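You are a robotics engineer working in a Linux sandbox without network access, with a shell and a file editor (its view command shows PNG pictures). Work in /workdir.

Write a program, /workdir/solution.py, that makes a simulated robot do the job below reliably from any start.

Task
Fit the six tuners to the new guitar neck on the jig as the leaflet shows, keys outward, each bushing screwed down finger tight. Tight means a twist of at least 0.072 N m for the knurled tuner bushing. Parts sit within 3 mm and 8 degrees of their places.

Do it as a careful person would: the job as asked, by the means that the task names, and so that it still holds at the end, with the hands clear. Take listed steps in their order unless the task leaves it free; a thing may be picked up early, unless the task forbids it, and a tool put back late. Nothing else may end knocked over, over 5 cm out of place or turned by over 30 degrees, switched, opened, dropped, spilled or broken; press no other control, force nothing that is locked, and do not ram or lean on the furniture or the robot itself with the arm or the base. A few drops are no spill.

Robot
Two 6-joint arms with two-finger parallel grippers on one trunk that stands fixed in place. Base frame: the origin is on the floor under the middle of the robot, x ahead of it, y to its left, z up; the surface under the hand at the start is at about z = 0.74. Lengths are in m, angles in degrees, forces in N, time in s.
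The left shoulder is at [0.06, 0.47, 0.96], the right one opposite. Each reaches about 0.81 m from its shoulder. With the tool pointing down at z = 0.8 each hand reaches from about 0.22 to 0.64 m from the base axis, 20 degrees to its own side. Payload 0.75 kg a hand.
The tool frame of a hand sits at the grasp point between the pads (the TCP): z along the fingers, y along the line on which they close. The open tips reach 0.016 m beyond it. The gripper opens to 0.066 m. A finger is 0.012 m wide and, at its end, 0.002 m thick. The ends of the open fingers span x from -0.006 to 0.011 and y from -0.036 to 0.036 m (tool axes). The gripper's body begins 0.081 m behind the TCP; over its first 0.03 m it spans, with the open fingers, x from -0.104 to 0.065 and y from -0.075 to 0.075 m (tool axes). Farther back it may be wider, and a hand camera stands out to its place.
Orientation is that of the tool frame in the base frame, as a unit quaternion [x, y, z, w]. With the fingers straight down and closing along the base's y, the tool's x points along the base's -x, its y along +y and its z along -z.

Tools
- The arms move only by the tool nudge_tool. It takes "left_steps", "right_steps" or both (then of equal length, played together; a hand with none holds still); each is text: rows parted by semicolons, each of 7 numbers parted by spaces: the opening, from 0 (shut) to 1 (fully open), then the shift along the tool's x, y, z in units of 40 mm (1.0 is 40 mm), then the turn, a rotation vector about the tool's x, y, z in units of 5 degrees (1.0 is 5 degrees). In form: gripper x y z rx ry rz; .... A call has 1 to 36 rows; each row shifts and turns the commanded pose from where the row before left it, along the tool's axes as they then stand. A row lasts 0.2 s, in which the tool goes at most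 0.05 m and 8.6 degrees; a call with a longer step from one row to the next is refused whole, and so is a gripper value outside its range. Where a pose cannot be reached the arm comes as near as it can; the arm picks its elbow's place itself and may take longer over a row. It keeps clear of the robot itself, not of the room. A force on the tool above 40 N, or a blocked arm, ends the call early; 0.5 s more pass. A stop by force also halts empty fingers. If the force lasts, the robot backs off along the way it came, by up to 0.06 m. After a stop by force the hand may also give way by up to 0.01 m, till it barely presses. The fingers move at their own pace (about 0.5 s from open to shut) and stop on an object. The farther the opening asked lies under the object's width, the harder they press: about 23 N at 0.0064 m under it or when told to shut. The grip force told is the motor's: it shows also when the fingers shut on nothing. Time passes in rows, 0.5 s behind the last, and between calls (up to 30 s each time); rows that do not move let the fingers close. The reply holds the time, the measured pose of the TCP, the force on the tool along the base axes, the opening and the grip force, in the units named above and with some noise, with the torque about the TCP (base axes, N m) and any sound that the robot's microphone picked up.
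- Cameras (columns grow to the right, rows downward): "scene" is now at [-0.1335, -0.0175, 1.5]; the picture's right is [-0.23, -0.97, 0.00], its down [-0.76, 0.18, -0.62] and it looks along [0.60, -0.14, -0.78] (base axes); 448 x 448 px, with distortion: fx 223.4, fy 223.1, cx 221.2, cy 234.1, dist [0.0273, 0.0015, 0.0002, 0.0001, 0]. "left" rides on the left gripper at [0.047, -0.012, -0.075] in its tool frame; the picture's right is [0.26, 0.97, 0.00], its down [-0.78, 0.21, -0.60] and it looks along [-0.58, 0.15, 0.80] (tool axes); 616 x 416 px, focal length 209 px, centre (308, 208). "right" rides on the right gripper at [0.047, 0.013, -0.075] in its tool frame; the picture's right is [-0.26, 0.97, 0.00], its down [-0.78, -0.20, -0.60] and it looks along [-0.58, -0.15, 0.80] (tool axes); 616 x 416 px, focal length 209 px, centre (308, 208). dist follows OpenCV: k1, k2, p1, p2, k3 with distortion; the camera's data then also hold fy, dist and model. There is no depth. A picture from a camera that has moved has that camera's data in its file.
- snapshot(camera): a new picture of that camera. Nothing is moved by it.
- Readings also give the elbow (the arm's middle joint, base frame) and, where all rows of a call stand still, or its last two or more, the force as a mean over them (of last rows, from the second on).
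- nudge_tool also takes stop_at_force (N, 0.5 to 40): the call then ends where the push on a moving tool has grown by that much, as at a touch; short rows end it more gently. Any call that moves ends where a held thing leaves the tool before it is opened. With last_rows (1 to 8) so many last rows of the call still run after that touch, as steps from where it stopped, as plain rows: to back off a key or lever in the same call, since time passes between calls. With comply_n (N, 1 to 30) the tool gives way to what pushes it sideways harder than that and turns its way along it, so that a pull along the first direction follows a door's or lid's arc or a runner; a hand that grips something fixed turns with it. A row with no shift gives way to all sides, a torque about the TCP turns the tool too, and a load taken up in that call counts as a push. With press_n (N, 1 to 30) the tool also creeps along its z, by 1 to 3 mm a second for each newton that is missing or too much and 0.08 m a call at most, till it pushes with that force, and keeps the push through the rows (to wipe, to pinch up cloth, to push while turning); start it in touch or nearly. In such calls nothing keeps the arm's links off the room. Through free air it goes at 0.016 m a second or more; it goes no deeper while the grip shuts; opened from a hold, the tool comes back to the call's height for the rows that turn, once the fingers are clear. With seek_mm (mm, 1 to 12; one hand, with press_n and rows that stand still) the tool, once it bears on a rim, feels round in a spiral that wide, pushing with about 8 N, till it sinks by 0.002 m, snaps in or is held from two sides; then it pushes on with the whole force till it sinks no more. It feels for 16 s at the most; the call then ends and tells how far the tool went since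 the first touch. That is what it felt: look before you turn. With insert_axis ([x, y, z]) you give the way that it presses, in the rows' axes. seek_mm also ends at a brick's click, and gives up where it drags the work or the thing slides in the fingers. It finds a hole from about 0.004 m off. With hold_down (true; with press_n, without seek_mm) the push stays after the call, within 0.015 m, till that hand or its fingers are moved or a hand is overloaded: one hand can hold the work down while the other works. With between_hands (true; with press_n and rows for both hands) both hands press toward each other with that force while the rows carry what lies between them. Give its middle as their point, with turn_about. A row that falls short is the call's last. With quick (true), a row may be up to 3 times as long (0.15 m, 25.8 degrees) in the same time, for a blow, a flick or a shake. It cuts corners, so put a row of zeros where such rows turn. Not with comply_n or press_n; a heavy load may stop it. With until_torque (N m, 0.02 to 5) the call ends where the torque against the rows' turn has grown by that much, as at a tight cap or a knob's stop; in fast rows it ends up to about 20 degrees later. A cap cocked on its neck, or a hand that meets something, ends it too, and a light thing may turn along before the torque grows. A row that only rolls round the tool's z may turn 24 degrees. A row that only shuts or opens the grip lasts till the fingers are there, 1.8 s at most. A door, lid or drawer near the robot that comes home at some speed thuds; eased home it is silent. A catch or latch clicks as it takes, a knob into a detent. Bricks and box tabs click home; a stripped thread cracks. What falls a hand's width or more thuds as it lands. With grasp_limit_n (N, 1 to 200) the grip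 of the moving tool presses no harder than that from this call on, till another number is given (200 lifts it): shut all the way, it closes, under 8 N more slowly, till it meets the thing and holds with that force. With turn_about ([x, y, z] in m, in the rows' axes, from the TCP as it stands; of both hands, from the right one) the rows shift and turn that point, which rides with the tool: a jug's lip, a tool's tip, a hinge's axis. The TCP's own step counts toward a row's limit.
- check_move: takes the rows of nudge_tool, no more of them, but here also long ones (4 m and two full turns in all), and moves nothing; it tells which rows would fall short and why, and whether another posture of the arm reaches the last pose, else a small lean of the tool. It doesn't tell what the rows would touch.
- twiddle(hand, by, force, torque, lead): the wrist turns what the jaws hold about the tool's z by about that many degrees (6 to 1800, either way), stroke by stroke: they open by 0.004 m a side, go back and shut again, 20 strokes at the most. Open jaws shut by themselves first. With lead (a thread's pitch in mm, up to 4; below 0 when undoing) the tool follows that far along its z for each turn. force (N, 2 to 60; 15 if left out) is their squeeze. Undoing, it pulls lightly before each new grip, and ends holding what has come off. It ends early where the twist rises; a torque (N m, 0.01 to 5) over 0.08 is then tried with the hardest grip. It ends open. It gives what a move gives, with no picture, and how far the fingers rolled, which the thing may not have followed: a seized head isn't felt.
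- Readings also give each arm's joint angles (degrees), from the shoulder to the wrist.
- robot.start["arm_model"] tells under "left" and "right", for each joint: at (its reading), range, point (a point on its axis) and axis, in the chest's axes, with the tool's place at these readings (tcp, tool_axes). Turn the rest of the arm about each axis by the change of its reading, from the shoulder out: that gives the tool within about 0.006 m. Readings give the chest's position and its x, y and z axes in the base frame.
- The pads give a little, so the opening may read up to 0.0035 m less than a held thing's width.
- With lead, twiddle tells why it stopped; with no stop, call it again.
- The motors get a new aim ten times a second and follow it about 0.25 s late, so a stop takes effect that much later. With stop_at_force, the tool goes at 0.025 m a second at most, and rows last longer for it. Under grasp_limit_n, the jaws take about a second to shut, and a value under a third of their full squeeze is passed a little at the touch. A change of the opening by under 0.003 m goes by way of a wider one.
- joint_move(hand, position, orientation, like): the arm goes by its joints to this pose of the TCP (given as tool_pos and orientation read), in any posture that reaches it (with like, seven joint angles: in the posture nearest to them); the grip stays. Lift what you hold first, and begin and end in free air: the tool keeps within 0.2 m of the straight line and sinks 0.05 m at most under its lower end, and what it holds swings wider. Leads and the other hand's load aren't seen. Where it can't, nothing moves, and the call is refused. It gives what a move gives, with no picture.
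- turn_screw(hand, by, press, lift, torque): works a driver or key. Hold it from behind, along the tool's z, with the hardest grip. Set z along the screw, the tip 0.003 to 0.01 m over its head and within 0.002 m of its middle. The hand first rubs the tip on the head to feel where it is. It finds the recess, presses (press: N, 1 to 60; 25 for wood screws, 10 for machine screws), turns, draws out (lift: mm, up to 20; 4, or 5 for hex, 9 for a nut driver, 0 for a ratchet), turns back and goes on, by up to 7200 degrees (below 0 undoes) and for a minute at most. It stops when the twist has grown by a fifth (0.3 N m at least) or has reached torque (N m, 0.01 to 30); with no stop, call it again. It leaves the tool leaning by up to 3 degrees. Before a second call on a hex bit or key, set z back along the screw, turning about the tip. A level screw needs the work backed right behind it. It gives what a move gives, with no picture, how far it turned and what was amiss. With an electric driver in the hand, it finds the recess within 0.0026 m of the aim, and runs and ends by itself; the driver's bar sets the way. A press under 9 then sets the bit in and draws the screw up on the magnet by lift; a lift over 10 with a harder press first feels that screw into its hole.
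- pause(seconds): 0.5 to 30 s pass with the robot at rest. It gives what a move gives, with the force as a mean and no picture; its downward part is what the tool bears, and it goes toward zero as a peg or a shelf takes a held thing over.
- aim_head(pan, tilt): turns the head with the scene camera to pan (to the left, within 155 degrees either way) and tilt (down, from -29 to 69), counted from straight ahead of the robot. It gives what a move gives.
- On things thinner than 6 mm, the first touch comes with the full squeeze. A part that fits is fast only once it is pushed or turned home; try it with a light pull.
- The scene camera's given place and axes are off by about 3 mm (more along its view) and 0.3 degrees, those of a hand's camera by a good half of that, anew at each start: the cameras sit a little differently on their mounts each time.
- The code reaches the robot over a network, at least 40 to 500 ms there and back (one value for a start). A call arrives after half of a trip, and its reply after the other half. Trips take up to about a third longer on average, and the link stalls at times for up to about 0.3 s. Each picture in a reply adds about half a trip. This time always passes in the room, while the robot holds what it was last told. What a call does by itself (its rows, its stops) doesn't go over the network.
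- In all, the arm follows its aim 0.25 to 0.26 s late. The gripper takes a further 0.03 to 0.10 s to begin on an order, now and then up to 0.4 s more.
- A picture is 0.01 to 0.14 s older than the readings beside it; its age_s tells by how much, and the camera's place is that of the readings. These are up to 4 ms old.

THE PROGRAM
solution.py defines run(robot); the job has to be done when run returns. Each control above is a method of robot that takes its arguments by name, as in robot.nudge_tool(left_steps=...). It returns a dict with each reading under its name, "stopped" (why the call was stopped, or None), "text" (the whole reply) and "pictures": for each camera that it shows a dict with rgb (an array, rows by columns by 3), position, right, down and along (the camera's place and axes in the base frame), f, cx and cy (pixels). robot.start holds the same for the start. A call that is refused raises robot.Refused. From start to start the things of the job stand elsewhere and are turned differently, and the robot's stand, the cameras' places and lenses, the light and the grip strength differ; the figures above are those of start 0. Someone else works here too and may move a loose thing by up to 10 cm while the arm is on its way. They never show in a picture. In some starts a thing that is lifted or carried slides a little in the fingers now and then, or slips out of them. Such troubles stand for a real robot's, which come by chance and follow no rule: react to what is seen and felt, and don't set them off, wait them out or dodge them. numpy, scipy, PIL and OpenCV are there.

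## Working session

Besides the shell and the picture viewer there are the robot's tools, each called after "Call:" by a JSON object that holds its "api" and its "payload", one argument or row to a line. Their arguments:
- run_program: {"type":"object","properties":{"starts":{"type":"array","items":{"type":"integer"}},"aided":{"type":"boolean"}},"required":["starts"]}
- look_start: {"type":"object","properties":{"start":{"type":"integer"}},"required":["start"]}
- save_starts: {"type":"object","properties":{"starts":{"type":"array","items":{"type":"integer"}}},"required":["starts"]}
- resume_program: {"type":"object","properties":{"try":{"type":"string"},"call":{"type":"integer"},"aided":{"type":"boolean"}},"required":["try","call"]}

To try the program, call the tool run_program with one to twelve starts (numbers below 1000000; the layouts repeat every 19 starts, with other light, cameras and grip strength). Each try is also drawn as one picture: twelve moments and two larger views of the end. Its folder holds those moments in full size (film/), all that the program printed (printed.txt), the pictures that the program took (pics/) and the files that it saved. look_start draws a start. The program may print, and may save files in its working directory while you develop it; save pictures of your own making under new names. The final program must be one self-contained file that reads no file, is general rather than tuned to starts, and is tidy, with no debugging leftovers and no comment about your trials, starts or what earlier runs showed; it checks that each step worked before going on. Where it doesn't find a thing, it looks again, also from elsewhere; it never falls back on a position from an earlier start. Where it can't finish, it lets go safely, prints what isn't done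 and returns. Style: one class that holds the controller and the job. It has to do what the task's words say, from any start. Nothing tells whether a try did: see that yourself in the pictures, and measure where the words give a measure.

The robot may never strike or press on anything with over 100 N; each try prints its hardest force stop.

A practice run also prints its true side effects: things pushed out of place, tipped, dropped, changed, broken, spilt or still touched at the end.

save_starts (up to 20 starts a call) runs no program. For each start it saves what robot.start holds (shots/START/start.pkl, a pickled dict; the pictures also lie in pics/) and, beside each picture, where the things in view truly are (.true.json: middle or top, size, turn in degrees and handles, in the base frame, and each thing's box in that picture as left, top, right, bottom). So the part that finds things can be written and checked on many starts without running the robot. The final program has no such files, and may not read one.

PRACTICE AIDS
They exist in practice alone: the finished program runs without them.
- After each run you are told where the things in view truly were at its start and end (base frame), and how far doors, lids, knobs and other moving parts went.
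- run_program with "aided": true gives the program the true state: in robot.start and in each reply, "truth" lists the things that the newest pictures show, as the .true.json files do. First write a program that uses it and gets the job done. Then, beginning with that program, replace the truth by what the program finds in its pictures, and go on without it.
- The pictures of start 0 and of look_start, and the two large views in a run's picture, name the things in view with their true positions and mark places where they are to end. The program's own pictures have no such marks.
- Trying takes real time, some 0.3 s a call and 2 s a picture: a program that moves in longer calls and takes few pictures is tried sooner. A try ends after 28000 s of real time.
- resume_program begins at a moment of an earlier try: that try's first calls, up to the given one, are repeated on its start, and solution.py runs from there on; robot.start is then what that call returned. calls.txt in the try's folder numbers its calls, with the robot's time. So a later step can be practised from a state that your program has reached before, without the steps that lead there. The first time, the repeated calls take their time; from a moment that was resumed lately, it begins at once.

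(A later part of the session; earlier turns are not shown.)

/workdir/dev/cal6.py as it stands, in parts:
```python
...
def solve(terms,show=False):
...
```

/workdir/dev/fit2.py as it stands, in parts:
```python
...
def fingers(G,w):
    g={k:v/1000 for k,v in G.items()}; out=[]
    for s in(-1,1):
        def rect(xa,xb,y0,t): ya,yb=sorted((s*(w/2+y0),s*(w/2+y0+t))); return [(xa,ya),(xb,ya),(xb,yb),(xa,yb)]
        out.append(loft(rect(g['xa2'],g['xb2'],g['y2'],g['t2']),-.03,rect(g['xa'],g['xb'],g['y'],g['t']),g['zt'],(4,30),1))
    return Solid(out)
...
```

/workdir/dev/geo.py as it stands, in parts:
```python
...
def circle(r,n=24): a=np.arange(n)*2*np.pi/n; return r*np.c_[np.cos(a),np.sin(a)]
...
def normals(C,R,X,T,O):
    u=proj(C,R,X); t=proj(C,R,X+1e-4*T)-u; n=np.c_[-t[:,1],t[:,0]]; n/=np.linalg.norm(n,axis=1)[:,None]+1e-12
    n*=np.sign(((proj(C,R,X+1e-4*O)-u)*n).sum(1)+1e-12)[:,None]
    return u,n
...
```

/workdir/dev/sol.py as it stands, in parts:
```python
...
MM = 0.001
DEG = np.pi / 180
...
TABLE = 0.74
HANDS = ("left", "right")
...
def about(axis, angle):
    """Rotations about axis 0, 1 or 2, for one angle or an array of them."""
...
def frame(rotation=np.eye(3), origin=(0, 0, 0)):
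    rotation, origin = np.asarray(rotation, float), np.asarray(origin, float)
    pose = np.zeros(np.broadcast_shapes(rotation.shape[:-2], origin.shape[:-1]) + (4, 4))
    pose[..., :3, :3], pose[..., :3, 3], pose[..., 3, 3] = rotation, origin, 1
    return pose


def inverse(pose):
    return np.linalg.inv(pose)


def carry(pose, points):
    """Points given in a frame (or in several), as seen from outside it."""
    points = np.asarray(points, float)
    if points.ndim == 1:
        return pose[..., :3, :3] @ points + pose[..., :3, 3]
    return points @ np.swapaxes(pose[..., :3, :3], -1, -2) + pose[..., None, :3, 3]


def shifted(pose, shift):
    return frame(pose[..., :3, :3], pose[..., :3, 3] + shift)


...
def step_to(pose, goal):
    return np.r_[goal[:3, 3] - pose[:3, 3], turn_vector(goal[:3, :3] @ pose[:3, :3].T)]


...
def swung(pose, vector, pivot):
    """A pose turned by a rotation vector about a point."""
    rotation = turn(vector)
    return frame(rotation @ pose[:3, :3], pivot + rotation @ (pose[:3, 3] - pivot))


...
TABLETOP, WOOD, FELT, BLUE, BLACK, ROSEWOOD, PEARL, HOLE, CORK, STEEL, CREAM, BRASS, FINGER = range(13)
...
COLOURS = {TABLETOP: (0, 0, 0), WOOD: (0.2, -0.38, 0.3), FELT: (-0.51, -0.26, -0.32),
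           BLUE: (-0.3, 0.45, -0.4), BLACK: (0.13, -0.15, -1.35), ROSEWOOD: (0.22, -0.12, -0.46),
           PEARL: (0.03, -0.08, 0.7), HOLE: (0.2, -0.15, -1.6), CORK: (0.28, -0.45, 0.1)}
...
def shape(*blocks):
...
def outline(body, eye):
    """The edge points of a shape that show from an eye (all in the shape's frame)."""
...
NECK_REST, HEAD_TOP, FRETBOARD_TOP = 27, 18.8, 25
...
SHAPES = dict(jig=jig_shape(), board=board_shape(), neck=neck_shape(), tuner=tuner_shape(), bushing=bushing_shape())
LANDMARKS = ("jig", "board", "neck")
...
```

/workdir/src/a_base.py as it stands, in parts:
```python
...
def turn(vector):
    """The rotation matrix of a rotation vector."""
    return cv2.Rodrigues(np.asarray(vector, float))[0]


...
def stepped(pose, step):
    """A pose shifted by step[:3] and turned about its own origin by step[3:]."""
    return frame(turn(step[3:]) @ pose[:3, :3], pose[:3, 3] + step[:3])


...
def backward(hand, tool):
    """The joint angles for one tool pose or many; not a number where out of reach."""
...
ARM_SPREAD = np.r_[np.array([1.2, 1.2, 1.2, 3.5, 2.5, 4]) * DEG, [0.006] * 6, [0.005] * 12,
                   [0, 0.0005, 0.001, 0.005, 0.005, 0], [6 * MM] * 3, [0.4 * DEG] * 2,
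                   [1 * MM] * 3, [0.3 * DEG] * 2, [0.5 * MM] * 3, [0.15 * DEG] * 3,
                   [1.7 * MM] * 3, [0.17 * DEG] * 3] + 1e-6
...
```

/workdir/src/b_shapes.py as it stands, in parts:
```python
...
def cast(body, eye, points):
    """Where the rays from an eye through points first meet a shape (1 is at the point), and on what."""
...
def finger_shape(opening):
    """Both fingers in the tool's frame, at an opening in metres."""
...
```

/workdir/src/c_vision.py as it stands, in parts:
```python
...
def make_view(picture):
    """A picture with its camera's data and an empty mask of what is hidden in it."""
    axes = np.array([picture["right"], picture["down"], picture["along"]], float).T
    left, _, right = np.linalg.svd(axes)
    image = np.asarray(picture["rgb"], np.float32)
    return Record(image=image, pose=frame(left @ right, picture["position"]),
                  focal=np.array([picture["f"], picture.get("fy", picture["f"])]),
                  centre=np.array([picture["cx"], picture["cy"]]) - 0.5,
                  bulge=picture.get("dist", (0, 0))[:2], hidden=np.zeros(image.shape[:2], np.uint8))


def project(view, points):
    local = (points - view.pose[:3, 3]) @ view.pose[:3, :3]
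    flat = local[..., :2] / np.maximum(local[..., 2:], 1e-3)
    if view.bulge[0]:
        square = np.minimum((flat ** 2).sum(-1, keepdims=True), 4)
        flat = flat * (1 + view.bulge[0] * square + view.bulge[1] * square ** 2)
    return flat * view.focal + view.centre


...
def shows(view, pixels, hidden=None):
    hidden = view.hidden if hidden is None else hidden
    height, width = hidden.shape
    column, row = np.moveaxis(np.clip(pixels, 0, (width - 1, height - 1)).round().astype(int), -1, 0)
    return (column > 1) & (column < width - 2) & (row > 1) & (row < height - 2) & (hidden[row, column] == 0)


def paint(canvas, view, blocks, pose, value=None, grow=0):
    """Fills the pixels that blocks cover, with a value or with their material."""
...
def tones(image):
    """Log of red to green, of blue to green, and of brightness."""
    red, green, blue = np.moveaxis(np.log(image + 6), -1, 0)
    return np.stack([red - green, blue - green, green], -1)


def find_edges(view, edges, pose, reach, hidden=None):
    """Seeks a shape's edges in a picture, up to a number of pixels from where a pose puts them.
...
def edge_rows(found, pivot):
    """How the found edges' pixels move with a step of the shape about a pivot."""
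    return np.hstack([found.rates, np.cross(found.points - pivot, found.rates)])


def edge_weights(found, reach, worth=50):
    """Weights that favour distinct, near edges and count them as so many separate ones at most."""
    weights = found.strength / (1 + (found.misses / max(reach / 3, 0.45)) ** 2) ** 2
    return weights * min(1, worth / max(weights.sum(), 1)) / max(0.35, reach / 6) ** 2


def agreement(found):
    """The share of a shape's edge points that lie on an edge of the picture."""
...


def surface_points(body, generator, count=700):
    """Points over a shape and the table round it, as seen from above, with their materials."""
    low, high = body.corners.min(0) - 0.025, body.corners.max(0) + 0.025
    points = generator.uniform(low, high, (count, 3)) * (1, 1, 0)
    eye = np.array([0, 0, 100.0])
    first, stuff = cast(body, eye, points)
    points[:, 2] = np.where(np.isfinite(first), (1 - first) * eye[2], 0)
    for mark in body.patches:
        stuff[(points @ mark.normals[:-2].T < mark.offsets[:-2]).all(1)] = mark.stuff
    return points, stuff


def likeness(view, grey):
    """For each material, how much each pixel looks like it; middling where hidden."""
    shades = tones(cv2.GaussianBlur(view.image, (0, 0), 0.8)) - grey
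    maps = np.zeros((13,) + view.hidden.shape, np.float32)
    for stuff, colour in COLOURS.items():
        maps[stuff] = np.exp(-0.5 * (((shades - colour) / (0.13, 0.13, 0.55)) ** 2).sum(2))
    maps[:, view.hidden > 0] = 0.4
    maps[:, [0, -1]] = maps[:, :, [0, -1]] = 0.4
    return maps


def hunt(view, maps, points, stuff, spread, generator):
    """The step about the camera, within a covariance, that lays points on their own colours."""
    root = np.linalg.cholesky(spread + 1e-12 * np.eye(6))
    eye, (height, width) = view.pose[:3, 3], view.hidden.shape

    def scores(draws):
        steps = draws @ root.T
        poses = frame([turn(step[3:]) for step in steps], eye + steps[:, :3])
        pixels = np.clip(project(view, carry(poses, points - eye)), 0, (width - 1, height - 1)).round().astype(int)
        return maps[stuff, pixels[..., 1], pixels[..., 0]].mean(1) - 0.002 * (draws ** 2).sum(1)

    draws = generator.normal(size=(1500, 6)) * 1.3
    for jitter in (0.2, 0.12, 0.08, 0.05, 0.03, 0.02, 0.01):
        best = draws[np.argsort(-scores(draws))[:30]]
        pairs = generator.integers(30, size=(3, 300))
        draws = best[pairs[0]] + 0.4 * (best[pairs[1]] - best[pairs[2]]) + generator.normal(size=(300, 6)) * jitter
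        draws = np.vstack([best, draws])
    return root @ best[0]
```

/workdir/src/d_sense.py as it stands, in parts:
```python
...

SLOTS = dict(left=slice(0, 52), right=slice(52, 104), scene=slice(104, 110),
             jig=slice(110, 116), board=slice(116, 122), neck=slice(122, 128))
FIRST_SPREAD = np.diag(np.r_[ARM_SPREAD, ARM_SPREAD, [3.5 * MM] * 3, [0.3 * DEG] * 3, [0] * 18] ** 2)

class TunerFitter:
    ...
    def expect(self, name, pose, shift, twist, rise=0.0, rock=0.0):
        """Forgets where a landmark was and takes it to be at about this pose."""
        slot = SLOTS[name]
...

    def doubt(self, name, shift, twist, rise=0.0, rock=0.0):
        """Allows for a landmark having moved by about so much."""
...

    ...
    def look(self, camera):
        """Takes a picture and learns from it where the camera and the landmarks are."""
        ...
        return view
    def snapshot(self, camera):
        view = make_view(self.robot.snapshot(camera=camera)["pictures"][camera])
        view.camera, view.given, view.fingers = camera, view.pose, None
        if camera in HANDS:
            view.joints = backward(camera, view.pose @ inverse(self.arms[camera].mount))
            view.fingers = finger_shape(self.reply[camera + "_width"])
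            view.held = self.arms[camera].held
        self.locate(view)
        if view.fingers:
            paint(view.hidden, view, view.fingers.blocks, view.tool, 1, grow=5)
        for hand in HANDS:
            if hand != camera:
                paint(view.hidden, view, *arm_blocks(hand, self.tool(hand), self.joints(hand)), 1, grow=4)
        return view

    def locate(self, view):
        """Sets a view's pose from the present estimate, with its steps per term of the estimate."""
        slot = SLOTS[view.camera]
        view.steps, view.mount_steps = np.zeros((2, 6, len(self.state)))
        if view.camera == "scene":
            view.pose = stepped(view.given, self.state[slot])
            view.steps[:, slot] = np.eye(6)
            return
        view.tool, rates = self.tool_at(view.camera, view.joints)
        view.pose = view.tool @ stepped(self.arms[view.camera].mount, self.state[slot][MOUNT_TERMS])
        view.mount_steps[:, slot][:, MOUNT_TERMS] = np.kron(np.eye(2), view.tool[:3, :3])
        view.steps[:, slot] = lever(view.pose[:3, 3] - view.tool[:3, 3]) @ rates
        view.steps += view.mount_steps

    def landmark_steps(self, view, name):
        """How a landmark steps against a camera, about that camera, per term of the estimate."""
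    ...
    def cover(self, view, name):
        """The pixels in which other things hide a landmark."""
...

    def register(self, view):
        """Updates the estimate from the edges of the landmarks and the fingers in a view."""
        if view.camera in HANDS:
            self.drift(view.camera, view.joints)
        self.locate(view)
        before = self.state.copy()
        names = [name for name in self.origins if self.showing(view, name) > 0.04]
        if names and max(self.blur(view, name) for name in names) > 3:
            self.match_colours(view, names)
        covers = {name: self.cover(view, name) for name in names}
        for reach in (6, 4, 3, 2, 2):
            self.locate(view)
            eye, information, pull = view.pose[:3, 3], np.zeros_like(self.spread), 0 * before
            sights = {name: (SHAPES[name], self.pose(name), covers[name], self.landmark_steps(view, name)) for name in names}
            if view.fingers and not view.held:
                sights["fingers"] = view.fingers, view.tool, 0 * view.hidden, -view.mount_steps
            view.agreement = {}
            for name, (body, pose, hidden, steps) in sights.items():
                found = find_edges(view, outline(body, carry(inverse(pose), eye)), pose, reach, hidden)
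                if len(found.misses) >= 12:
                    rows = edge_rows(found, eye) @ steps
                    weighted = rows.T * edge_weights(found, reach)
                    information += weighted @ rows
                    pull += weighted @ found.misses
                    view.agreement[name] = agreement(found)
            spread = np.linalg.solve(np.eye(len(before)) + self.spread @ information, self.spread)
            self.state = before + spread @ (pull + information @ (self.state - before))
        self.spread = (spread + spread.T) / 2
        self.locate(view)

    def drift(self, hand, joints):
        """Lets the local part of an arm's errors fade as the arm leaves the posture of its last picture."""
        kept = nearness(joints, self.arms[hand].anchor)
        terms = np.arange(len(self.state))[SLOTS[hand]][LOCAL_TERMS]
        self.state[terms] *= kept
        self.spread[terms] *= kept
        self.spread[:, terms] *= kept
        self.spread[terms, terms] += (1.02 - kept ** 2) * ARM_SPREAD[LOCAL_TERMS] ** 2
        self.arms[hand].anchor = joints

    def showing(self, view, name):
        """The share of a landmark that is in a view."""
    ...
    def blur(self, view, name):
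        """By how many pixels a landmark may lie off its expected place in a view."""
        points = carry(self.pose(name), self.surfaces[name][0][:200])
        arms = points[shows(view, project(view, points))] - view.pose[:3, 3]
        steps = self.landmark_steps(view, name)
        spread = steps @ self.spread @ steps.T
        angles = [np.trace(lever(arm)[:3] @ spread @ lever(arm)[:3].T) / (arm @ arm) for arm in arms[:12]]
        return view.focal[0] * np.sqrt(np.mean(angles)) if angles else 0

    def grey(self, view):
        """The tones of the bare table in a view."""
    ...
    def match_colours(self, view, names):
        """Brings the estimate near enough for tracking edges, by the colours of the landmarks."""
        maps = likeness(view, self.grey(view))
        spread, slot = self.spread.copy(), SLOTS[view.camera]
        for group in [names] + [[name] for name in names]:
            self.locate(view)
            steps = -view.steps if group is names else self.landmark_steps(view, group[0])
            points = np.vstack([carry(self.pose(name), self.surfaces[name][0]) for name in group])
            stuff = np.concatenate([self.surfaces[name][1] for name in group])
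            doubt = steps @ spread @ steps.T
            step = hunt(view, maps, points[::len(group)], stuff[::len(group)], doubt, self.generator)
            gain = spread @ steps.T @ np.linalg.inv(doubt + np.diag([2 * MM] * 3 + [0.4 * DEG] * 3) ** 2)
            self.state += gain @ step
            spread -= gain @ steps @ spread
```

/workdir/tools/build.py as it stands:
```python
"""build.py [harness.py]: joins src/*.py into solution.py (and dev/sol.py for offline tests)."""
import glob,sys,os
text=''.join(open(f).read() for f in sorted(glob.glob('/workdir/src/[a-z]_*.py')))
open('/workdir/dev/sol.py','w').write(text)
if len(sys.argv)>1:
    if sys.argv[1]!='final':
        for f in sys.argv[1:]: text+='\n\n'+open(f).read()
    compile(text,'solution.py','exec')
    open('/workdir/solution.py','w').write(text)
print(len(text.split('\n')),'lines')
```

```bash
cd /workdir && python - <<'EOF'
p='/workdir/src/c_vision.py'; s=open(p).read()
s=s.replace('''def hunt(view, maps, points, stuff, spread, generator):
    """The step about the camera, within a covariance, that lays points on their own colours."""
    root = np.linalg.cholesky(spread + 1e-12 * np.eye(6))
    eye, (height, width) = view.pose[:3, 3], view.hidden.shape
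''','''def hunt(view, maps, points, stuff, pivot, spread, generator):
    """The step about a pivot, within a covariance, that lays points on their own colours."""
    root = np.linalg.cholesky(spread + 1e-12 * np.eye(6))
    height, width = view.hidden.shape
''').replace("eye + steps[:, :3])","pivot + steps[:, :3])").replace("carry(poses, points - eye)","carry(poses, points - pivot)")
open(p,'w').write(s)
p='/workdir/src/d_sense.py'; s=open(p).read()
s=s.replace("stuff[::len(group)], doubt,","stuff[::len(group)], view.pose[:3, 3], doubt,")
s+='''
    def seek_landmark(self, view, name, guess, shift, twist):
        """Searches a view widely for a landmark that lies level."""
        points, stuff = self.surfaces[name]
        points = carry(guess, points)
        spread = np.diag([*shift, 0, 0, 0, twist]) ** 2
        step = hunt(view, likeness(view, self.grey(view)), points, stuff, points.mean(0), spread, self.generator)
        self.expect(name, shifted(swung(guess, step[3:], points.mean(0)), step[:3]), 10 * MM, 1.5 * DEG)

    def find_landmarks(self):
        view = self.snapshot("scene")
        for name, middle in (("jig", (0.5, -0.2, TABLE)), ("board", (0.45, 0.2, TABLE)), ("neck", (0.4, 0.1, TABLE + NECK_REST * MM))):
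            self.seek_landmark(view, name, frame(origin=middle), (0.08, 0.13), 8 * DEG)
        self.register(view)
        return view
'''
open(p,'w').write(s)
EOF
python tools/build.py; cat > dev/util.py <<'EOF'
from sol import *
import sol,pickle,json,time
np.set_printoptions(precision=3,suppress=True,linewidth=200)
KIND={'machine head tuner':'tuner','knurled tuner bushing':'bushing','tuner jig':'jig','tuner board':'board','new guitar neck':'neck'}
def truth0(k):
    out={}
    for f in ('scene','left','right'):
        for t in json.load(open(f'/workdir/shots/{k}/pics/000_{f}.true.json'))['things']: out[(t['name'],tuple(t['centre']))]=t
    return list(out.values())
def tpose(t):
    k=KIND[t['name']]; R=about(2,(t['yaw']+90)*DEG); c=np.array(t['centre'],float)
    if k in('jig','board'):
        if R[1,1]<0: R=R@about(2,np.pi)
        return frame(R,[c[0],c[1],TABLE])
    if k=='neck':
        if R[1,1]<0: R=R@about(2,np.pi)
        return frame(R,c+R@[0,.2703,0]+[0,0,t['foot_top_z'][0]-c[2]])
    if k=='tuner': return frame(R,c-R@[.0135,0,0]+[0,0,t['foot_top_z'][0]-c[2]])
    return frame(R,[c[0],c[1],t['foot_top_z'][0]])
def fmt(s): return '(%s mm | %s deg)'%(' '.join('%.1f'%(x/MM) for x in s[:3]),' '.join('%.2f'%(x/DEG) for x in s[3:]))
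def draw(view,items,scale=2,crop=None):
    im=cv2.resize(view.image.clip(0,255).astype(np.uint8),None,fx=scale,fy=scale,interpolation=cv2.INTER_CUBIC)
    for body,pose,col in items:
        e=outline(body,carry(inverse(pose),view.pose[:3,3])); px=project(view,carry(pose,e.points)); ok=shows(view,px) if col!=(0,255,255) else shows(view,px,0*view.hidden)
        for u in (px[ok]+.5)*scale-.5: cv2.circle(im,(int(u[0]*8),int(u[1]*8)),6,col,-1,shift=3)
    if crop is not None:
        c,h=crop; x,y=((np.array(c)+.5)*scale).astype(int); h=int(h*scale)
        im=cv2.copyMakeBorder(im,2*h,2*h,2*h,2*h,cv2.BORDER_CONSTANT); x=np.clip(x,-h,im.shape[1]-3*h); y=np.clip(y,-h,im.shape[0]-3*h); im=im[y+h:y+3*h,x+h:x+3*h]
    return im
def grid(ims,cols,out='/tmp/m.png'):
    h=max(i.shape[0] for i in ims);w=max(i.shape[1] for i in ims)
    W=np.zeros((h*((len(ims)+cols-1)//cols),w*cols,3),np.uint8)
    for k,i in enumerate(ims): W[k//cols*h:k//cols*h+i.shape[0],k%cols*w:k%cols*w+i.shape[1]]=i
    cv2.imwrite(out,W[...,::-1])
class Fake:
    def __init__(s,start): s.start=start; s.now=start
    def snapshot(s,camera): return s.now
EOF
cat > dev/t1.py <<'EOF'
from util import *
ims=[]
for k in range(19):
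    st=pickle.load(open(f'/workdir/shots/{k}/start.pkl','rb')); f=TunerFitter(Fake(st)); t=time.time()
    v=f.find_landmarks(); T={KIND[x['name']]:tpose(x) for x in truth0(k) if x['name'] in KIND}
    print(k,'%.1f'%(time.time()-t),[fmt(step_to(T[n],f.pose(n))[[0,1,5,5]]*[1,1,0,1]) for n in LANDMARKS],{n:round(a,2) for n,a in v.agreement.items()})
    vs=[v]
    for h in HANDS:
        t=time.time(); v=f.look(h); vs.append(v); print('   ',h,'%.1f'%(time.time()-t),{n:round(a,2) for n,a in v.agreement.items()},fmt(step_to(v.given,v.pose)))
    if k in (0,14): ims+=[draw(v,[(SHAPES[n],f.pose(n),(255,0,255)) for n in LANDMARKS]+([(v.fingers,v.tool,(0,255,255))] if v.fingers else []),1) for v in vs]
grid(ims,3)
EOF
cd dev && python t1.py
```

```text
818 lines
0 5.8 ['(-1.7 -2.1 -0.0 mm | -0.24 deg)', '(0.0 -0.4 0.0 mm | 0.10 deg)', '(-1.3 -3.6 -0.0 mm | -0.13 deg)'] {'jig': 0.93, 'board': 0.96, 'neck': 0.81}
    left 2.5 {'jig': 0.92, 'board': 0.95, 'neck': 0.54, 'fingers': 0.81} (1.0 0.1 10.7 mm | -2.72 3.50 -0.86 deg)
    right 2.4 {'jig': 0.79, 'board': 0.89, 'neck': 0.48, 'fingers': 0.86} (-1.1 -5.5 -12.2 mm | -0.29 -2.73 2.92 deg)
1 7.2 ['(6.9 6.0 -0.0 mm | -0.44 deg)', '(8.3 7.8 0.0 mm | 0.12 deg)', '(-17.6 18.6 0.0 mm | 2.94 deg)'] {'jig': 0.74, 'board': 0.87, 'neck': 0.33}
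    left 3.2 {'board': 0.62, 'neck': 0.15, 'fingers': 0.58} (-8.1 5.9 -5.5 mm | 5.16 -3.11 -0.86 deg)
    right 3.5 {'jig': 0.65, 'board': 0.68, 'neck': 0.2, 'fingers': 0.54} (5.3 -2.1 -14.3 mm | -0.40 -1.45 -0.13 deg)
2 5.2 ['(-1.0 10.9 -0.0 mm | -0.73 deg)', '(2.4 12.1 -0.0 mm | -0.55 deg)', '(-4.9 22.7 0.0 mm | 0.19 deg)'] {'jig': 0.72, 'board': 0.95, 'neck': 0.41}
    left 2.8 {'jig': 0.78, 'board': 0.88, 'neck': 0.34, 'fingers': 0.32} (1.7 0.5 -1.8 mm | 3.02 -0.04 1.53 deg)
    right 2.7 {'jig': 0.74, 'board': 0.73, 'neck': 0.32, 'fingers': 0.9} (1.4 1.9 -11.8 mm | -0.04 -0.48 3.41 deg)
3 6.4 ['(0.8 4.5 -0.0 mm | -0.67 deg)', '(4.4 6.6 -0.0 mm | -0.20 deg)', '(2.2 3.3 -0.0 mm | -0.58 deg)'] {'jig': 0.77, 'board': 0.98, 'neck': 0.79}
    left 2.9 {'jig': 0.97, 'board': 0.99, 'neck': 0.79, 'fingers': 0.74} (0.7 0.9 4.3 mm | 0.06 0.67 0.81 deg)
    right 2.6 {'jig': 0.82, 'board': 0.86, 'neck': 0.57, 'fingers': 0.61} (-1.5 -5.3 -8.2 mm | -1.66 -0.93 4.27 deg)Traceback (most recent call last):
  File "/workdir/dev/t1.py", line 6, in <module>
    print(k,'%.1f'%(time.time()-t),[fmt(step_to(T[n],f.pose(n))[[0,1,5,5]]*[1,1,0,1]) for n in LANDMARKS],{n:round(a,2) for n,a in v.agreement.items()})
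                                                ~^^^
KeyError: 'jig'
```

```bash
cd /workdir/dev && cat > t2.py <<'EOF'
from util import *
import cProfile,pstats
ims=[]
for k in (1,2):
    st=pickle.load(open(f'/workdir/shots/{k}/start.pkl','rb')); f=TunerFitter(Fake(st))
    pr=cProfile.Profile(); pr.enable()
    v=f.find_landmarks(); vs=[v]+[f.look(h) for h in HANDS]
    pr.disable()
    ims+=[draw(v,[(SHAPES[n],f.pose(n),(255,0,255)) for n in LANDMARKS]+([(v.fingers,v.tool,(0,255,255))] if v.fingers else []),2 if v.fingers is None else 1,((224,230),150) if v.fingers is None else None) for v in vs]
grid(ims,3)
pstats.Stats(pr).sort_stats('tottime').print_stats(10)
EOF
python t2.py | tail -20; nproc; python -c "import numpy;numpy.show_config()" | grep -i -m3 "name"; env | grep -i thread
```

```text
         230396 function calls in 9.462 seconds

   Ordered by: internal time
   List reduced from 257 to 10 due to restriction <10>

   ncalls  tottime  percall  cumtime  percall filename:lineno(function)
      297    3.505    0.012    3.903    0.013 /workdir/dev/sol.py:454(project)
    52417    2.211    0.000    2.211    0.000 {Rodrigues}
      368    0.855    0.002    0.857    0.002 /workdir/dev/sol.py:66(carry)
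     1886    0.732    0.000    0.732    0.000 {method 'reduce' of 'numpy.ufunc' objects}
      105    0.482    0.005    8.199    0.078 /workdir/dev/sol.py:594(scores)
        6    0.368    0.061    0.672    0.112 /workdir/dev/sol.py:578(likeness)
      184    0.138    0.001    0.138    0.001 {method 'round' of 'numpy.ndarray' objects}
     1079    0.104    0.000    0.104    0.000 {method 'astype' of 'numpy.ndarray' objects}
      220    0.087    0.000    0.087    0.000 {method 'reduceat' of 'numpy.ufunc' objects}


2
      "name": "gcc",
      "name": "cython",
      "name": "gcc",
numpy/__config__.py:155: UserWarning: Install `pyyaml` for better output
  warnings.warn("Install `pyyaml` for better output", stacklevel=1)
```

View /tmp/m.png

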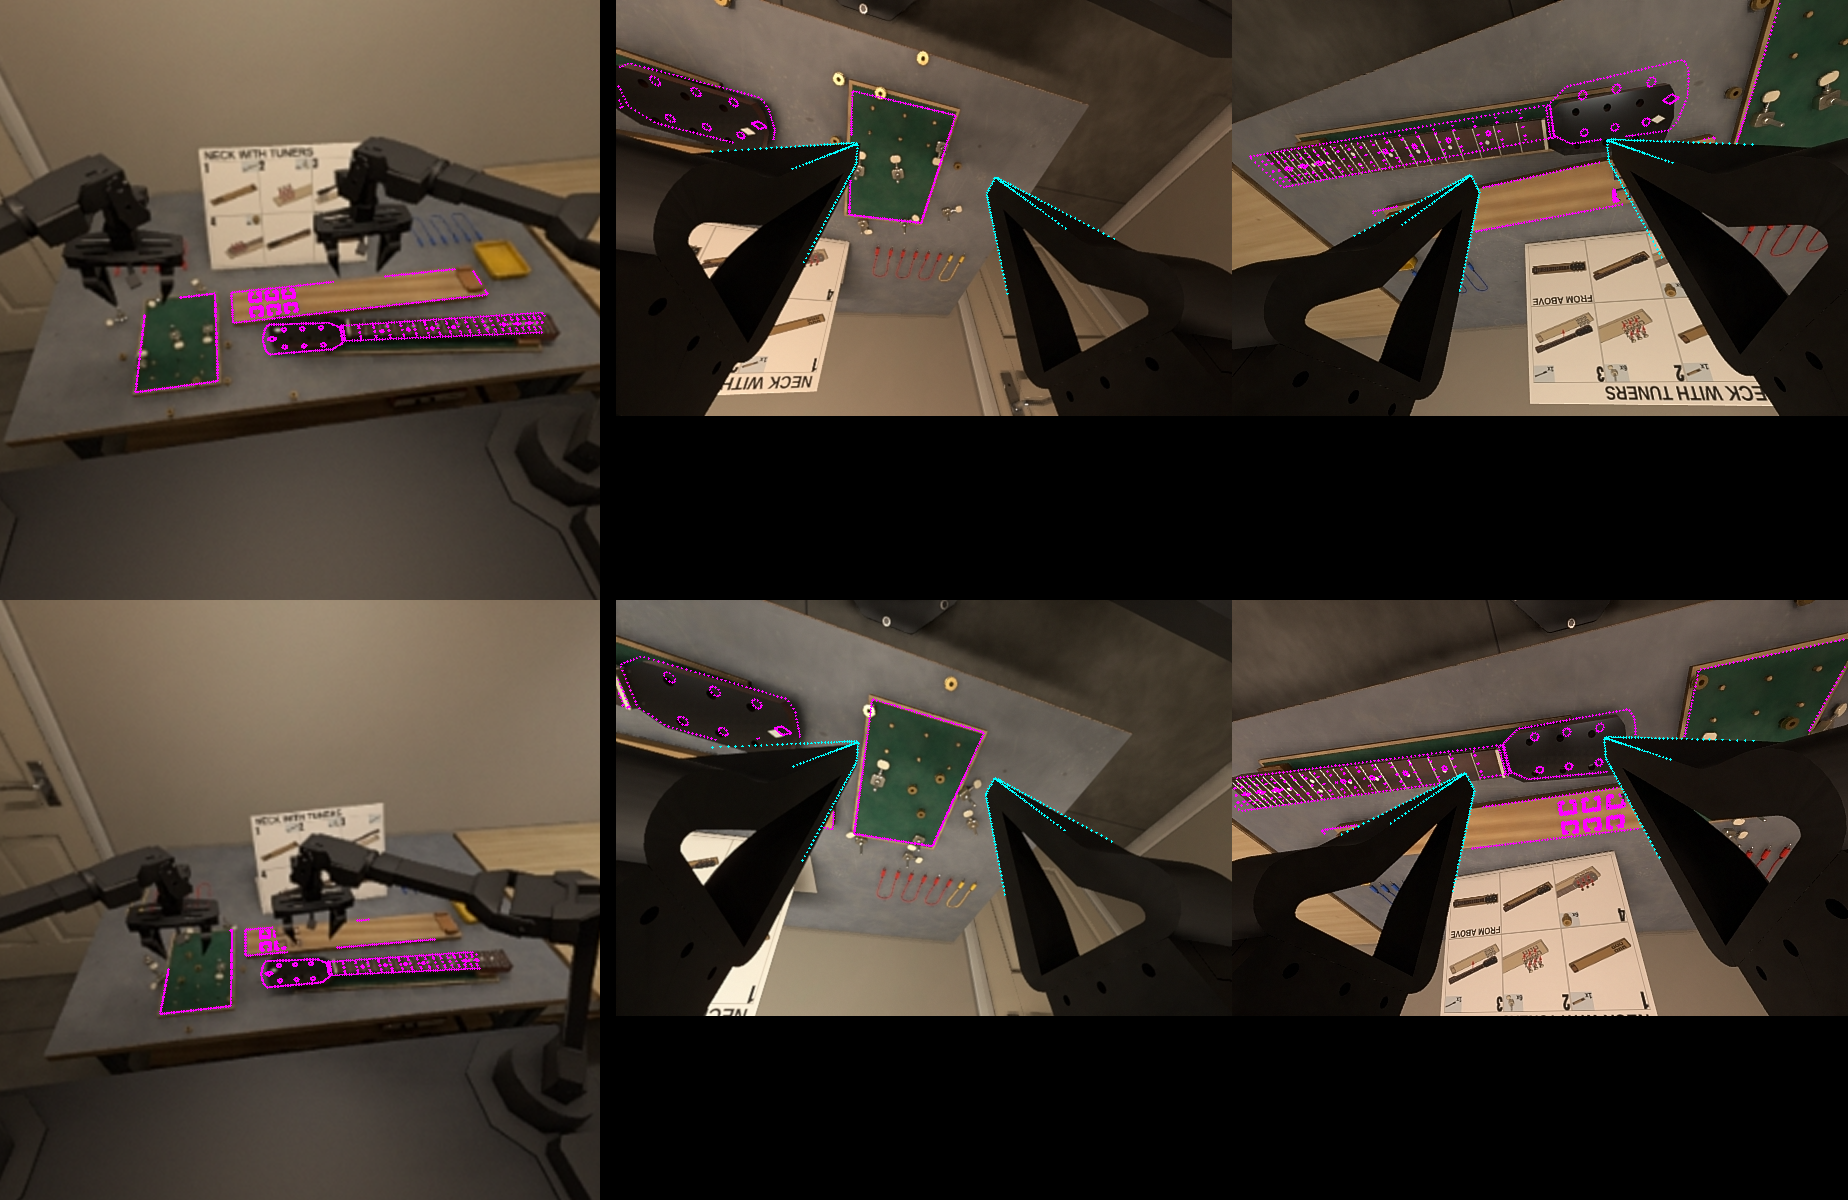

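```bash
cd /workdir && python - <<'EOF'
p='/workdir/src/a_base.py'; s=open(p).read()
s=s.replace('''    """The rotation matrix of a rotation vector."""
    return cv2.Rodrigues(np.asarray(vector, float))[0]
''','''    """The rotation matrix of a rotation vector, or of each of many."""
    vector = np.asarray(vector, float)
    if vector.ndim == 1:
        return cv2.Rodrigues(vector)[0]
    cross = np.cross(np.eye(3), vector[..., None, :])
    angle = np.linalg.norm(vector, axis=-1)[..., None, None] / np.pi
    return np.eye(3) + np.sinc(angle) * cross + np.sinc(angle / 2) ** 2 / 2 * cross @ cross
''')
open(p,'w').write(s)
p='/workdir/src/c_vision.py'; s=open(p).read()
s=s.replace('''                  focal=np.array([picture["f"], picture.get("fy", picture["f"])]),
                  centre=np.array([picture["cx"], picture["cy"]]) - 0.5,
                  bulge=picture.get("dist", (0, 0))[:2], hidden=np.zeros(image.shape[:2], np.uint8))''','''                  focal=picture["f"], centre=np.array([picture["cx"], picture["cy"]]) - 0.5,
                  hidden=np.zeros(image.shape[:2], np.uint8))''')
s=s.replace('''    flat = local[..., :2] / np.maximum(local[..., 2:], 1e-3)
    if view.bulge[0]:
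        square = np.minimum((flat ** 2).sum(-1, keepdims=True), 4)
        flat = flat * (1 + view.bulge[0] * square + view.bulge[1] * square ** 2)
    return flat * view.focal + view.centre
''','''    return local[..., :2] * (view.focal / np.maximum(local[..., 2:], 1e-3)) + view.centre


def pixel_indices(view, poses, points):
    """Where the points of a shape fall in the flattened picture, for each of many poses."""
    lens = np.array([[view.focal, 0, view.centre[0] + 0.5, 0], [0, view.focal, view.centre[1] + 0.5, 0], [0, 0, 1, 0]])
    matrices = (lens @ inverse(view.pose) @ poses).astype(np.float32).swapaxes(0, 1)
    column, row, depth = matrices @ np.c_[points, np.ones(len(points))].T.astype(np.float32)
    scale, (height, width) = 1 / np.maximum(depth, 1e-3), view.hidden.shape
    return np.clip(row * scale, 0, height - 1).astype(np.int32) * width + np.clip(column * scale, 0, width - 1).astype(np.int32)
''')
s=s[:s.index('def surface_points(')]+'''def surface_points(body, generator, count=700):
    """Points over a shape and round it, as seen from above, with their materials."""
    points = body.points[generator.integers(len(body.points), size=count)] * (1, 1, 0)
    points[:, :2] += generator.normal(size=(count, 2)) * 10 * MM
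    eye = np.array([0, 0, 100.0])
    first, stuff = cast(body, eye, points)
    points[:, 2] = np.where(np.isfinite(first), (1 - first) * eye[2], body.corners[:, 2].max() / 2)
    for mark in body.patches:
        stuff[(points @ mark.normals[:-2].T < mark.offsets[:-2]).all(1)] = mark.stuff
    return points, stuff


def likeness(view, grey):
    """For each material, how much each pixel looks like it; middling where hidden."""
    shades = tones(cv2.GaussianBlur(view.image, (0, 0), 0.8)) - np.float32(grey)
    maps = np.zeros((13,) + view.hidden.shape, np.float32)
    for stuff, colour in COLOURS.items():
        maps[stuff] = np.exp((shades - np.float32(colour)) ** 2 @ np.float32((-25, -25, -2)))
    maps[TABLETOP] = np.maximum(maps[TABLETOP], 1 - maps[[WOOD, BLACK, ROSEWOOD]].max(0) - maps[FELT] / 2)
    maps[:, view.hidden > 0] = 0.6
    maps[:, [0, -1]] = maps[:, :, [0, -1]] = 0.6
    return maps.reshape(13, -1)


def hunt(view, maps, points, stuff, pivot, spread, generator):
    """The step about a pivot, within a covariance, that lays points on their own colours."""
    root = np.linalg.cholesky(spread + 1e-12 * np.eye(6))

    def scores(draws):
        steps = draws @ root.T
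        pixels = pixel_indices(view, frame(turn(steps[:, 3:]), pivot + steps[:, :3]), points - pivot)
        return maps[stuff, pixels].mean(1) - 0.001 * (draws ** 2).sum(1)

    draws = generator.normal(size=(2000, 6)) * 1.3
    for jitter in (0.2, 0.12, 0.08, 0.05, 0.03, 0.02, 0.01):
        best = draws[np.argsort(-scores(draws))[:30]]
        pairs = generator.integers(30, size=(3, 400))
        draws = best[pairs[0]] + 0.4 * (best[pairs[1]] - best[pairs[2]]) + generator.normal(size=(400, 6)) * jitter
        draws = np.vstack([best, draws])
    return root @ best[0]
'''
open(p,'w').write(s)
p='/workdir/src/d_sense.py'; s=open(p).read()
s=s.replace('''SLOTS = dict(left=slice(0, 52), right=slice(52, 104), scene=slice(104, 110),
             jig=slice(110, 116), board=slice(116, 122), neck=slice(122, 128))
FIRST_SPREAD = np.diag(np.r_[ARM_SPREAD, ARM_SPREAD, [3.5 * MM] * 3, [0.3 * DEG] * 3, [0] * 18] ** 2)''','''SLOTS = dict(left=slice(0, 52), right=slice(52, 104), jig=slice(104, 110), board=slice(110, 116), neck=slice(116, 122))
FIRST_SPREAD = np.diag(np.r_[ARM_SPREAD, ARM_SPREAD, [0] * 18] ** 2)''')
s=s.replace('''        view.camera, view.given, view.fingers = camera, view.pose, None
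        if camera in HANDS:
            view.joints = backward(camera, view.pose @ inverse(self.arms[camera].mount))
            view.fingers = finger_shape(self.reply[camera + "_width"])
            view.held = self.arms[camera].held
        self.locate(view)
        if view.fingers:
            paint(view.hidden, view, view.fingers.blocks, view.tool, 1, grow=5)
''','''        view.camera = camera
        if camera in HANDS:
            view.joints = backward(camera, view.pose @ inverse(self.arms[camera].mount))
            view.fingers, view.held = finger_shape(self.reply[camera + "_width"]), self.arms[camera].held
            self.locate(view)
            paint(view.hidden, view, view.fingers.blocks, view.tool, 1, grow=4)
''')
s=s.replace('''        if view.camera == "scene":
            view.pose = stepped(view.given, self.state[slot])
            view.steps[:, slot] = np.eye(6)
            return
''','')
s=s.replace("view.focal[0]","view.focal")
a=s.index('    def register('); b=s.index('    def drift(')
s=s[:a]+'''    def register(self, view):
        """Updates the estimate from a view; a landmark that does not fit is sought anew, or else left out."""
        self.drift(view.camera, view.joints)
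        self.locate(view)
        names = [name for name in self.origins if self.showing(view, name) > 0.04]
        for attempt in range(3 + len(names)):
            before = self.state.copy(), self.spread.copy()
            self.track(view, names, anew=0 < attempt < 3)
            poor = [name for name in names if view.agreement.get(name, 1) < GOOD_FIT]
            if not poor:
                return
            self.state, self.spread = before
            worst = min(poor, key=view.agreement.get)
            if attempt == 1:
                self.doubt(worst, 10 * MM, 1.5 * DEG)
            if attempt >= 2:
                names.remove(worst)

    def track(self, view, names, anew):
        """Fits the estimate to the edges of some landmarks and of the fingers."""
        before = self.state.copy()
        self.locate(view)
        if names and (anew or max(self.blur(view, name) for name in names) > 3):
            self.match_colours(view, names)
        covers = {name: self.cover(view, name) for name in names}
        for reach in (6, 4, 3, 2, 2):
            self.locate(view)
            eye, information, pull = view.pose[:3, 3], np.zeros_like(self.spread), 0 * before
            sights = {name: (SHAPES[name], self.pose(name), covers[name], self.landmark_steps(view, name)) for name in names}
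            if not view.held:
                sights["fingers"] = view.fingers, view.tool, 0 * view.hidden, -view.mount_steps
            view.agreement = {}
            for name, (body, pose, hidden, steps) in sights.items():
                found = find_edges(view, outline(body, carry(inverse(pose), eye)), pose, reach, hidden)
                if len(found.misses) >= 20:
                    rows = edge_rows(found, eye) @ steps
                    weighted = rows.T * edge_weights(found, reach)
                    information += weighted @ rows
                    pull += weighted @ found.misses
                    view.agreement[name] = agreement(found)
            spread = np.linalg.solve(np.eye(len(before)) + self.spread @ information, self.spread)
            self.state = before + spread @ (pull + information @ (self.state - before))
        self.spread = (spread + spread.T) / 2
        self.locate(view)

'''+s[b:]
s=s.replace('''        self.register(view)
        return view
''','''        self.register(view)
        return view
''')
s=s[:s.rindex("        self.register(view)")]+"        return view\n"
s=s.replace("spread, slot = self.spread.copy(), SLOTS[view.camera]","spread = self.spread.copy()")
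s=s.replace('''FIRST_SPREAD = ''','''GOOD_FIT = 0.42
FIRST_SPREAD = ''',1)
open(p,'w').write(s)
EOF
python tools/build.py; cat > dev/t1.py <<'EOF'
from util import *
ims=[]
def err(f,T): return ' '.join('%s(%.0f %.0f %.1f)'%(n[0],*(step_to(T[n],f.pose(n))[[0,1,5]]/[MM,MM,DEG])) for n in LANDMARKS if n in T)
for k in range(19):
    st=pickle.load(open(f'/workdir/shots/{k}/start.pkl','rb')); f=TunerFitter(Fake(st)); t=time.time()
    v=f.find_landmarks(); T={KIND[x['name']]:tpose(x) for x in truth0(k) if x['name'] in KIND}
    o=[k,'%.1f'%(time.time()-t),err(f,T)]
    for h in HANDS:
        t=time.time(); v=f.look(h); o+=['| %.1fs'%(time.time()-t),' '.join('%s%.2f'%(n[0],a) for n,a in v.agreement.items())]
    print(*o,err(f,T))
EOF
cd dev && python t1.py
```

```text
834 lines
0 0.7 j(-4 -251 1.1) b(197 93 -2.1) n(-10 -7 0.7) | 1.8s f0.81 | 2.0s n0.64 f0.86 j(-4 -251 1.1) b(197 93 -2.1) n(-12 -9 0.1)
1 0.4 j(-18 -162 -1.2) b(269 70 -3.5) n(-11 4 0.6) | 2.9s f0.78 | 2.0s n0.86 f0.53 j(-18 -162 -1.2) b(269 70 -3.5) n(-8 1 0.7)
2 0.5 j(-14 -248 -2.4) b(145 27 -7.4) n(-6 4 -0.2) | 1.8s f0.31 | 1.8s n0.80 f0.90 j(-14 -248 -2.4) b(145 27 -7.4) n(-8 0 -0.7)
3 0.4 j(-5 -146 -0.4) b(236 112 -2.6) n(-4 -0 0.1) | 2.6s f0.76 | 1.9s n0.83 f0.58 j(-5 -146 -0.4) b(236 112 -2.6) n(-4 -3 -0.4)
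4 0.3 b(169 172 2.6) n(-12 -5 0.1) | 1.2s n0.70 f0.74 | 1.8s n0.78 f0.72 b(169 172 2.6) n(-1 -3 -0.3)
5 0.3 b(169 48 -7.6) n(-4 -0 -0.8) | 1.5s f0.31 | 1.9s n0.88 f0.85 b(169 48 -7.6) n(1 -3 -0.7)
6 0.4 j(-16 -145 -2.8) b(136 -254 -1.1) n(-6 3 0.2) | 2.4s f0.72 | 2.9s n0.73 f0.90 j(-16 -145 -2.8) b(136 -254 -1.1) n(-4 -3 -0.4)
7 0.3 j(-14 -169 -1.7) b(265 151 -5.3) n(-8 2 0.3) | 1.8s f0.78 | 1.9s n0.82 f0.91 j(-14 -169 -1.7) b(265 151 -5.3) n(-6 -3 0.1)
8 0.4 b(165 -6 -8.1) n(-9 -1 0.5) | 1.4s b0.54 f0.55 | 1.9s n0.68 f0.39 b(160 -17 -6.0) n(-41 -7 0.8)
9 0.4 j(-22 -284 -5.3) b(135 -396 -0.1) n(-0 3 -0.0) | 2.0s n0.48 f0.50 | 2.6s n0.93 f0.82 j(-22 -284 -5.3) b(135 -396 -0.1) n(5 -0 0.7)
10 0.4 j(-14 -137 -1.8) b(160 -0 -7.6) n(-6 -1 0.1) | 1.6s f0.25 | 2.8s b0.73 f0.77 j(-14 -137 -1.8) b(160 -2 -6.5) n(-6 -1 0.1)
11 0.4 j(-9 -207 -1.1) b(306 118 3.8) n(-4 -2 -0.1) | 2.6s f0.70 | 1.8s n0.82 f0.88 j(-9 -207 -1.1) b(306 118 3.8) n(-3 -1 -0.5)
12 0.5 j(3 -138 0.5) b(240 -9 -3.0) n(-3 -12 0.6) | 1.6s n0.92 f0.75 | 2.0s n0.89 f0.82 j(3 -138 0.5) b(240 -9 -3.0) n(-1 -4 0.2)
13 0.4 b(230 82 -5.7) n(-8 -2 0.0) | 1.7s f0.43 | 2.0s n0.58 f0.76 b(230 82 -5.7) n(-26 -6 -0.6)
14 0.5 j(-17 -315 -2.4) b(225 210 7.1) n(-8 -1 0.6) | 1.4s n0.63 f0.39 | 1.5s n0.73 f0.77 j(-17 -315 -2.4) b(225 210 7.1) n(-6 -2 1.0)
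15 0.4 b(162 -3 -6.7) n(-6 -2 -0.5) | 1.7s b0.56 f0.57 | 2.5s n0.51 f0.77 b(147 -15 -4.1) n(-3 -16 0.9)
16 0.5 b(147 23 -0.7) n(-14 -0 1.0) | 0.5s b0.47 n0.63 f0.35 | 1.9s n0.85 f0.46 b(134 11 2.4) n(-22 -13 1.9)
17 0.4 j(-5 -379 -0.5) b(198 -25 -4.5) n(-1 3 -0.0) | 1.8s n0.62 f0.55 | 2.2s n0.73 f0.77 j(-5 -379 -0.5) b(198 -25 -4.5) n(-5 -3 0.5)
18 0.4 j(7 -4 3.3) b(140 -245 1.1) n(-3 -27 -1.4) | 2.9s f0.45 | 3.1s f0.37 j(7 -4 3.3) b(140 -245 1.1) n(-3 -27 -1.4)
```

```bash
cd /workdir && python - <<'EOF'
p='/workdir/src/c_vision.py'; s=open(p).read()
s=s.replace('''    maps[:, view.hidden > 0] = 0.6
    maps[:, [0, -1]] = maps[:, :, [0, -1]] = 0.6
''','''    maps -= 0.2
    maps[TABLETOP] -= 0.6
    maps[:, view.hidden > 0] = maps[:, [0, -1]] = maps[:, :, [0, -1]] = 0
''').replace("middling where hidden","zero where hidden")
s=s.replace("generator.normal(size=(count, 2)) * 10 * MM","generator.normal(size=(count, 2)) * generator.choice((8 * MM, 25 * MM), (count, 1))")
open(p,'w').write(s)
EOF
python tools/build.py; cd dev && python t1.py
```

```text
835 lines
0 0.6 j(-32 -262 -5.1) b(6 -0 6.2) n(-9 -7 1.0) | 2.1s b0.96 f0.81 | 2.2s b0.98 n0.80 f0.86 j(-32 -262 -5.1) b(-6 1 2.6) n(3 -5 2.8)
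1 0.5 j(-24 -161 -2.9) b(25 0 20.6) n(-13 3 1.2) | 1.7s n0.96 f0.58 | 2.5s n0.86 f0.54 j(-24 -161 -2.9) b(25 0 20.6) n(-7 2 0.6)
2 0.5 j(-23 -271 -2.1) b(22 10 6.5) n(-8 5 0.3) | 0.6s b0.94 n0.90 f0.31 | 2.5s n0.82 f0.89 j(-23 -271 -2.1) b(-2 7 1.8) n(5 3 1.6)
3 0.4 j(-13 -135 -1.9) b(12 -1 -0.3) n(-3 1 -0.0) | 2.3s b0.99 n0.79 f0.77 | 2.1s b0.99 n0.80 f0.63 j(-13 -135 -1.9) b(3 -1 -0.6) n(1 -1 -0.7)
4 0.5 b(19 8 10.0) n(-10 -5 -0.6) | 1.9s f0.74 | 3.4s n0.78 f0.53 b(19 8 10.0) n(-1 -5 -0.9)
5 0.5 b(47 15 16.4) n(-5 -1 -0.4) | 1.8s n0.65 f0.31 | 2.2s n0.88 f0.85 b(47 15 16.4) n(-2 -5 -0.5)
6 0.3 j(-32 -183 -2.5) b(12 -5 0.5) n(-5 -2 -0.1) | 1.4s b0.96 f0.64 | 2.3s b0.98 n0.80 f0.90 j(-32 -183 -2.5) b(4 -6 -0.2) n(3 -6 -0.1)
7 0.4 j(-14 -204 -1.1) b(6 -1 0.8) n(-11 3 1.1) | 2.4s b0.98 n0.85 f0.78 | 2.7s n0.83 f0.91 j(-14 -204 -1.1) b(-2 -1 0.0) n(-3 -3 0.4)
8 0.3 b(12 -0 5.8) n(-13 -2 1.2) | 1.8s b0.93 f0.59 | 2.5s b0.96 n0.77 f0.79 b(-4 10 2.1) n(2 6 1.9)
9 0.4 j(-6 34 0.9) b(-17 14 0.6) n(-8 4 1.0) | 0.6s j0.51 b0.98 n0.89 f0.72 | 2.9s b0.98 f0.82 j(-4 48 0.4) b(-7 6 1.1) n(-7 4 0.9)
10 0.4 j(-15 -144 -2.0) b(15 2 6.8) n(-8 -3 0.7) | 0.5s b0.96 n0.50 f0.37 | 2.6s b0.97 n0.73 f0.77 j(-15 -144 -2.0) b(-2 3 2.0) n(2 -0 2.5)
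11 0.5 j(-14 -208 1.8) b(9 -6 -0.5) n(-5 -1 0.3) | 3.1s b0.99 f0.70 | 3.1s b0.99 f0.88 j(-14 -208 1.8) b(6 -1 -1.3) n(-5 -1 0.3)
12 0.4 j(3 -132 0.5) b(24 -5 5.7) n(-2 -11 1.0) | 1.8s b0.75 f0.75 | 2.4s b0.61 n0.89 f0.82 j(3 -132 0.5) b(14 2 2.3) n(-1 -2 2.5)
13 0.4 b(17 7 9.5) n(-10 -2 0.6) | 1.4s b0.98 f0.55 | 2.9s n0.60 f0.76 b(8 15 7.9) n(-14 -1 0.3)
14 0.4 j(-8 26 1.3) b(11 3 17.0) n(-10 -2 0.4) | 1.7s n0.96 f0.40 | 2.9s n0.73 f0.77 j(-8 26 1.3) b(11 3 17.0) n(-1 -1 -0.4)
15 0.4 b(29 3 6.7) n(-9 0 0.3) | 1.7s b0.76 f0.83 | 3.0s n0.58 f0.77 b(25 10 5.7) n(-2 -12 1.3)
16 0.5 b(9 6 6.0) n(-15 1 1.1) | 0.4s b0.96 n0.79 f0.33 | 2.7s b0.99 f0.41 b(-6 7 2.1) n(-1 -0 2.7)
17 0.4 j(-5 -363 -0.9) b(11 -1 -1.3) n(-3 6 0.1) | 0.4s b0.94 n0.59 f0.79 | 2.3s b0.92 n0.46 f0.67 j(-5 -363 -0.9) b(7 -1 -1.4) n(-5 -2 -0.2)
18 0.4 j(19 36 5.6) b(2 -7 0.4) n(-9 -2 0.1) | 2.6s b0.91 f0.45 | 2.5s b0.75 n0.92 f0.37 j(19 36 5.6) b(-6 -4 -0.2) n(-5 -1 -0.6)
```

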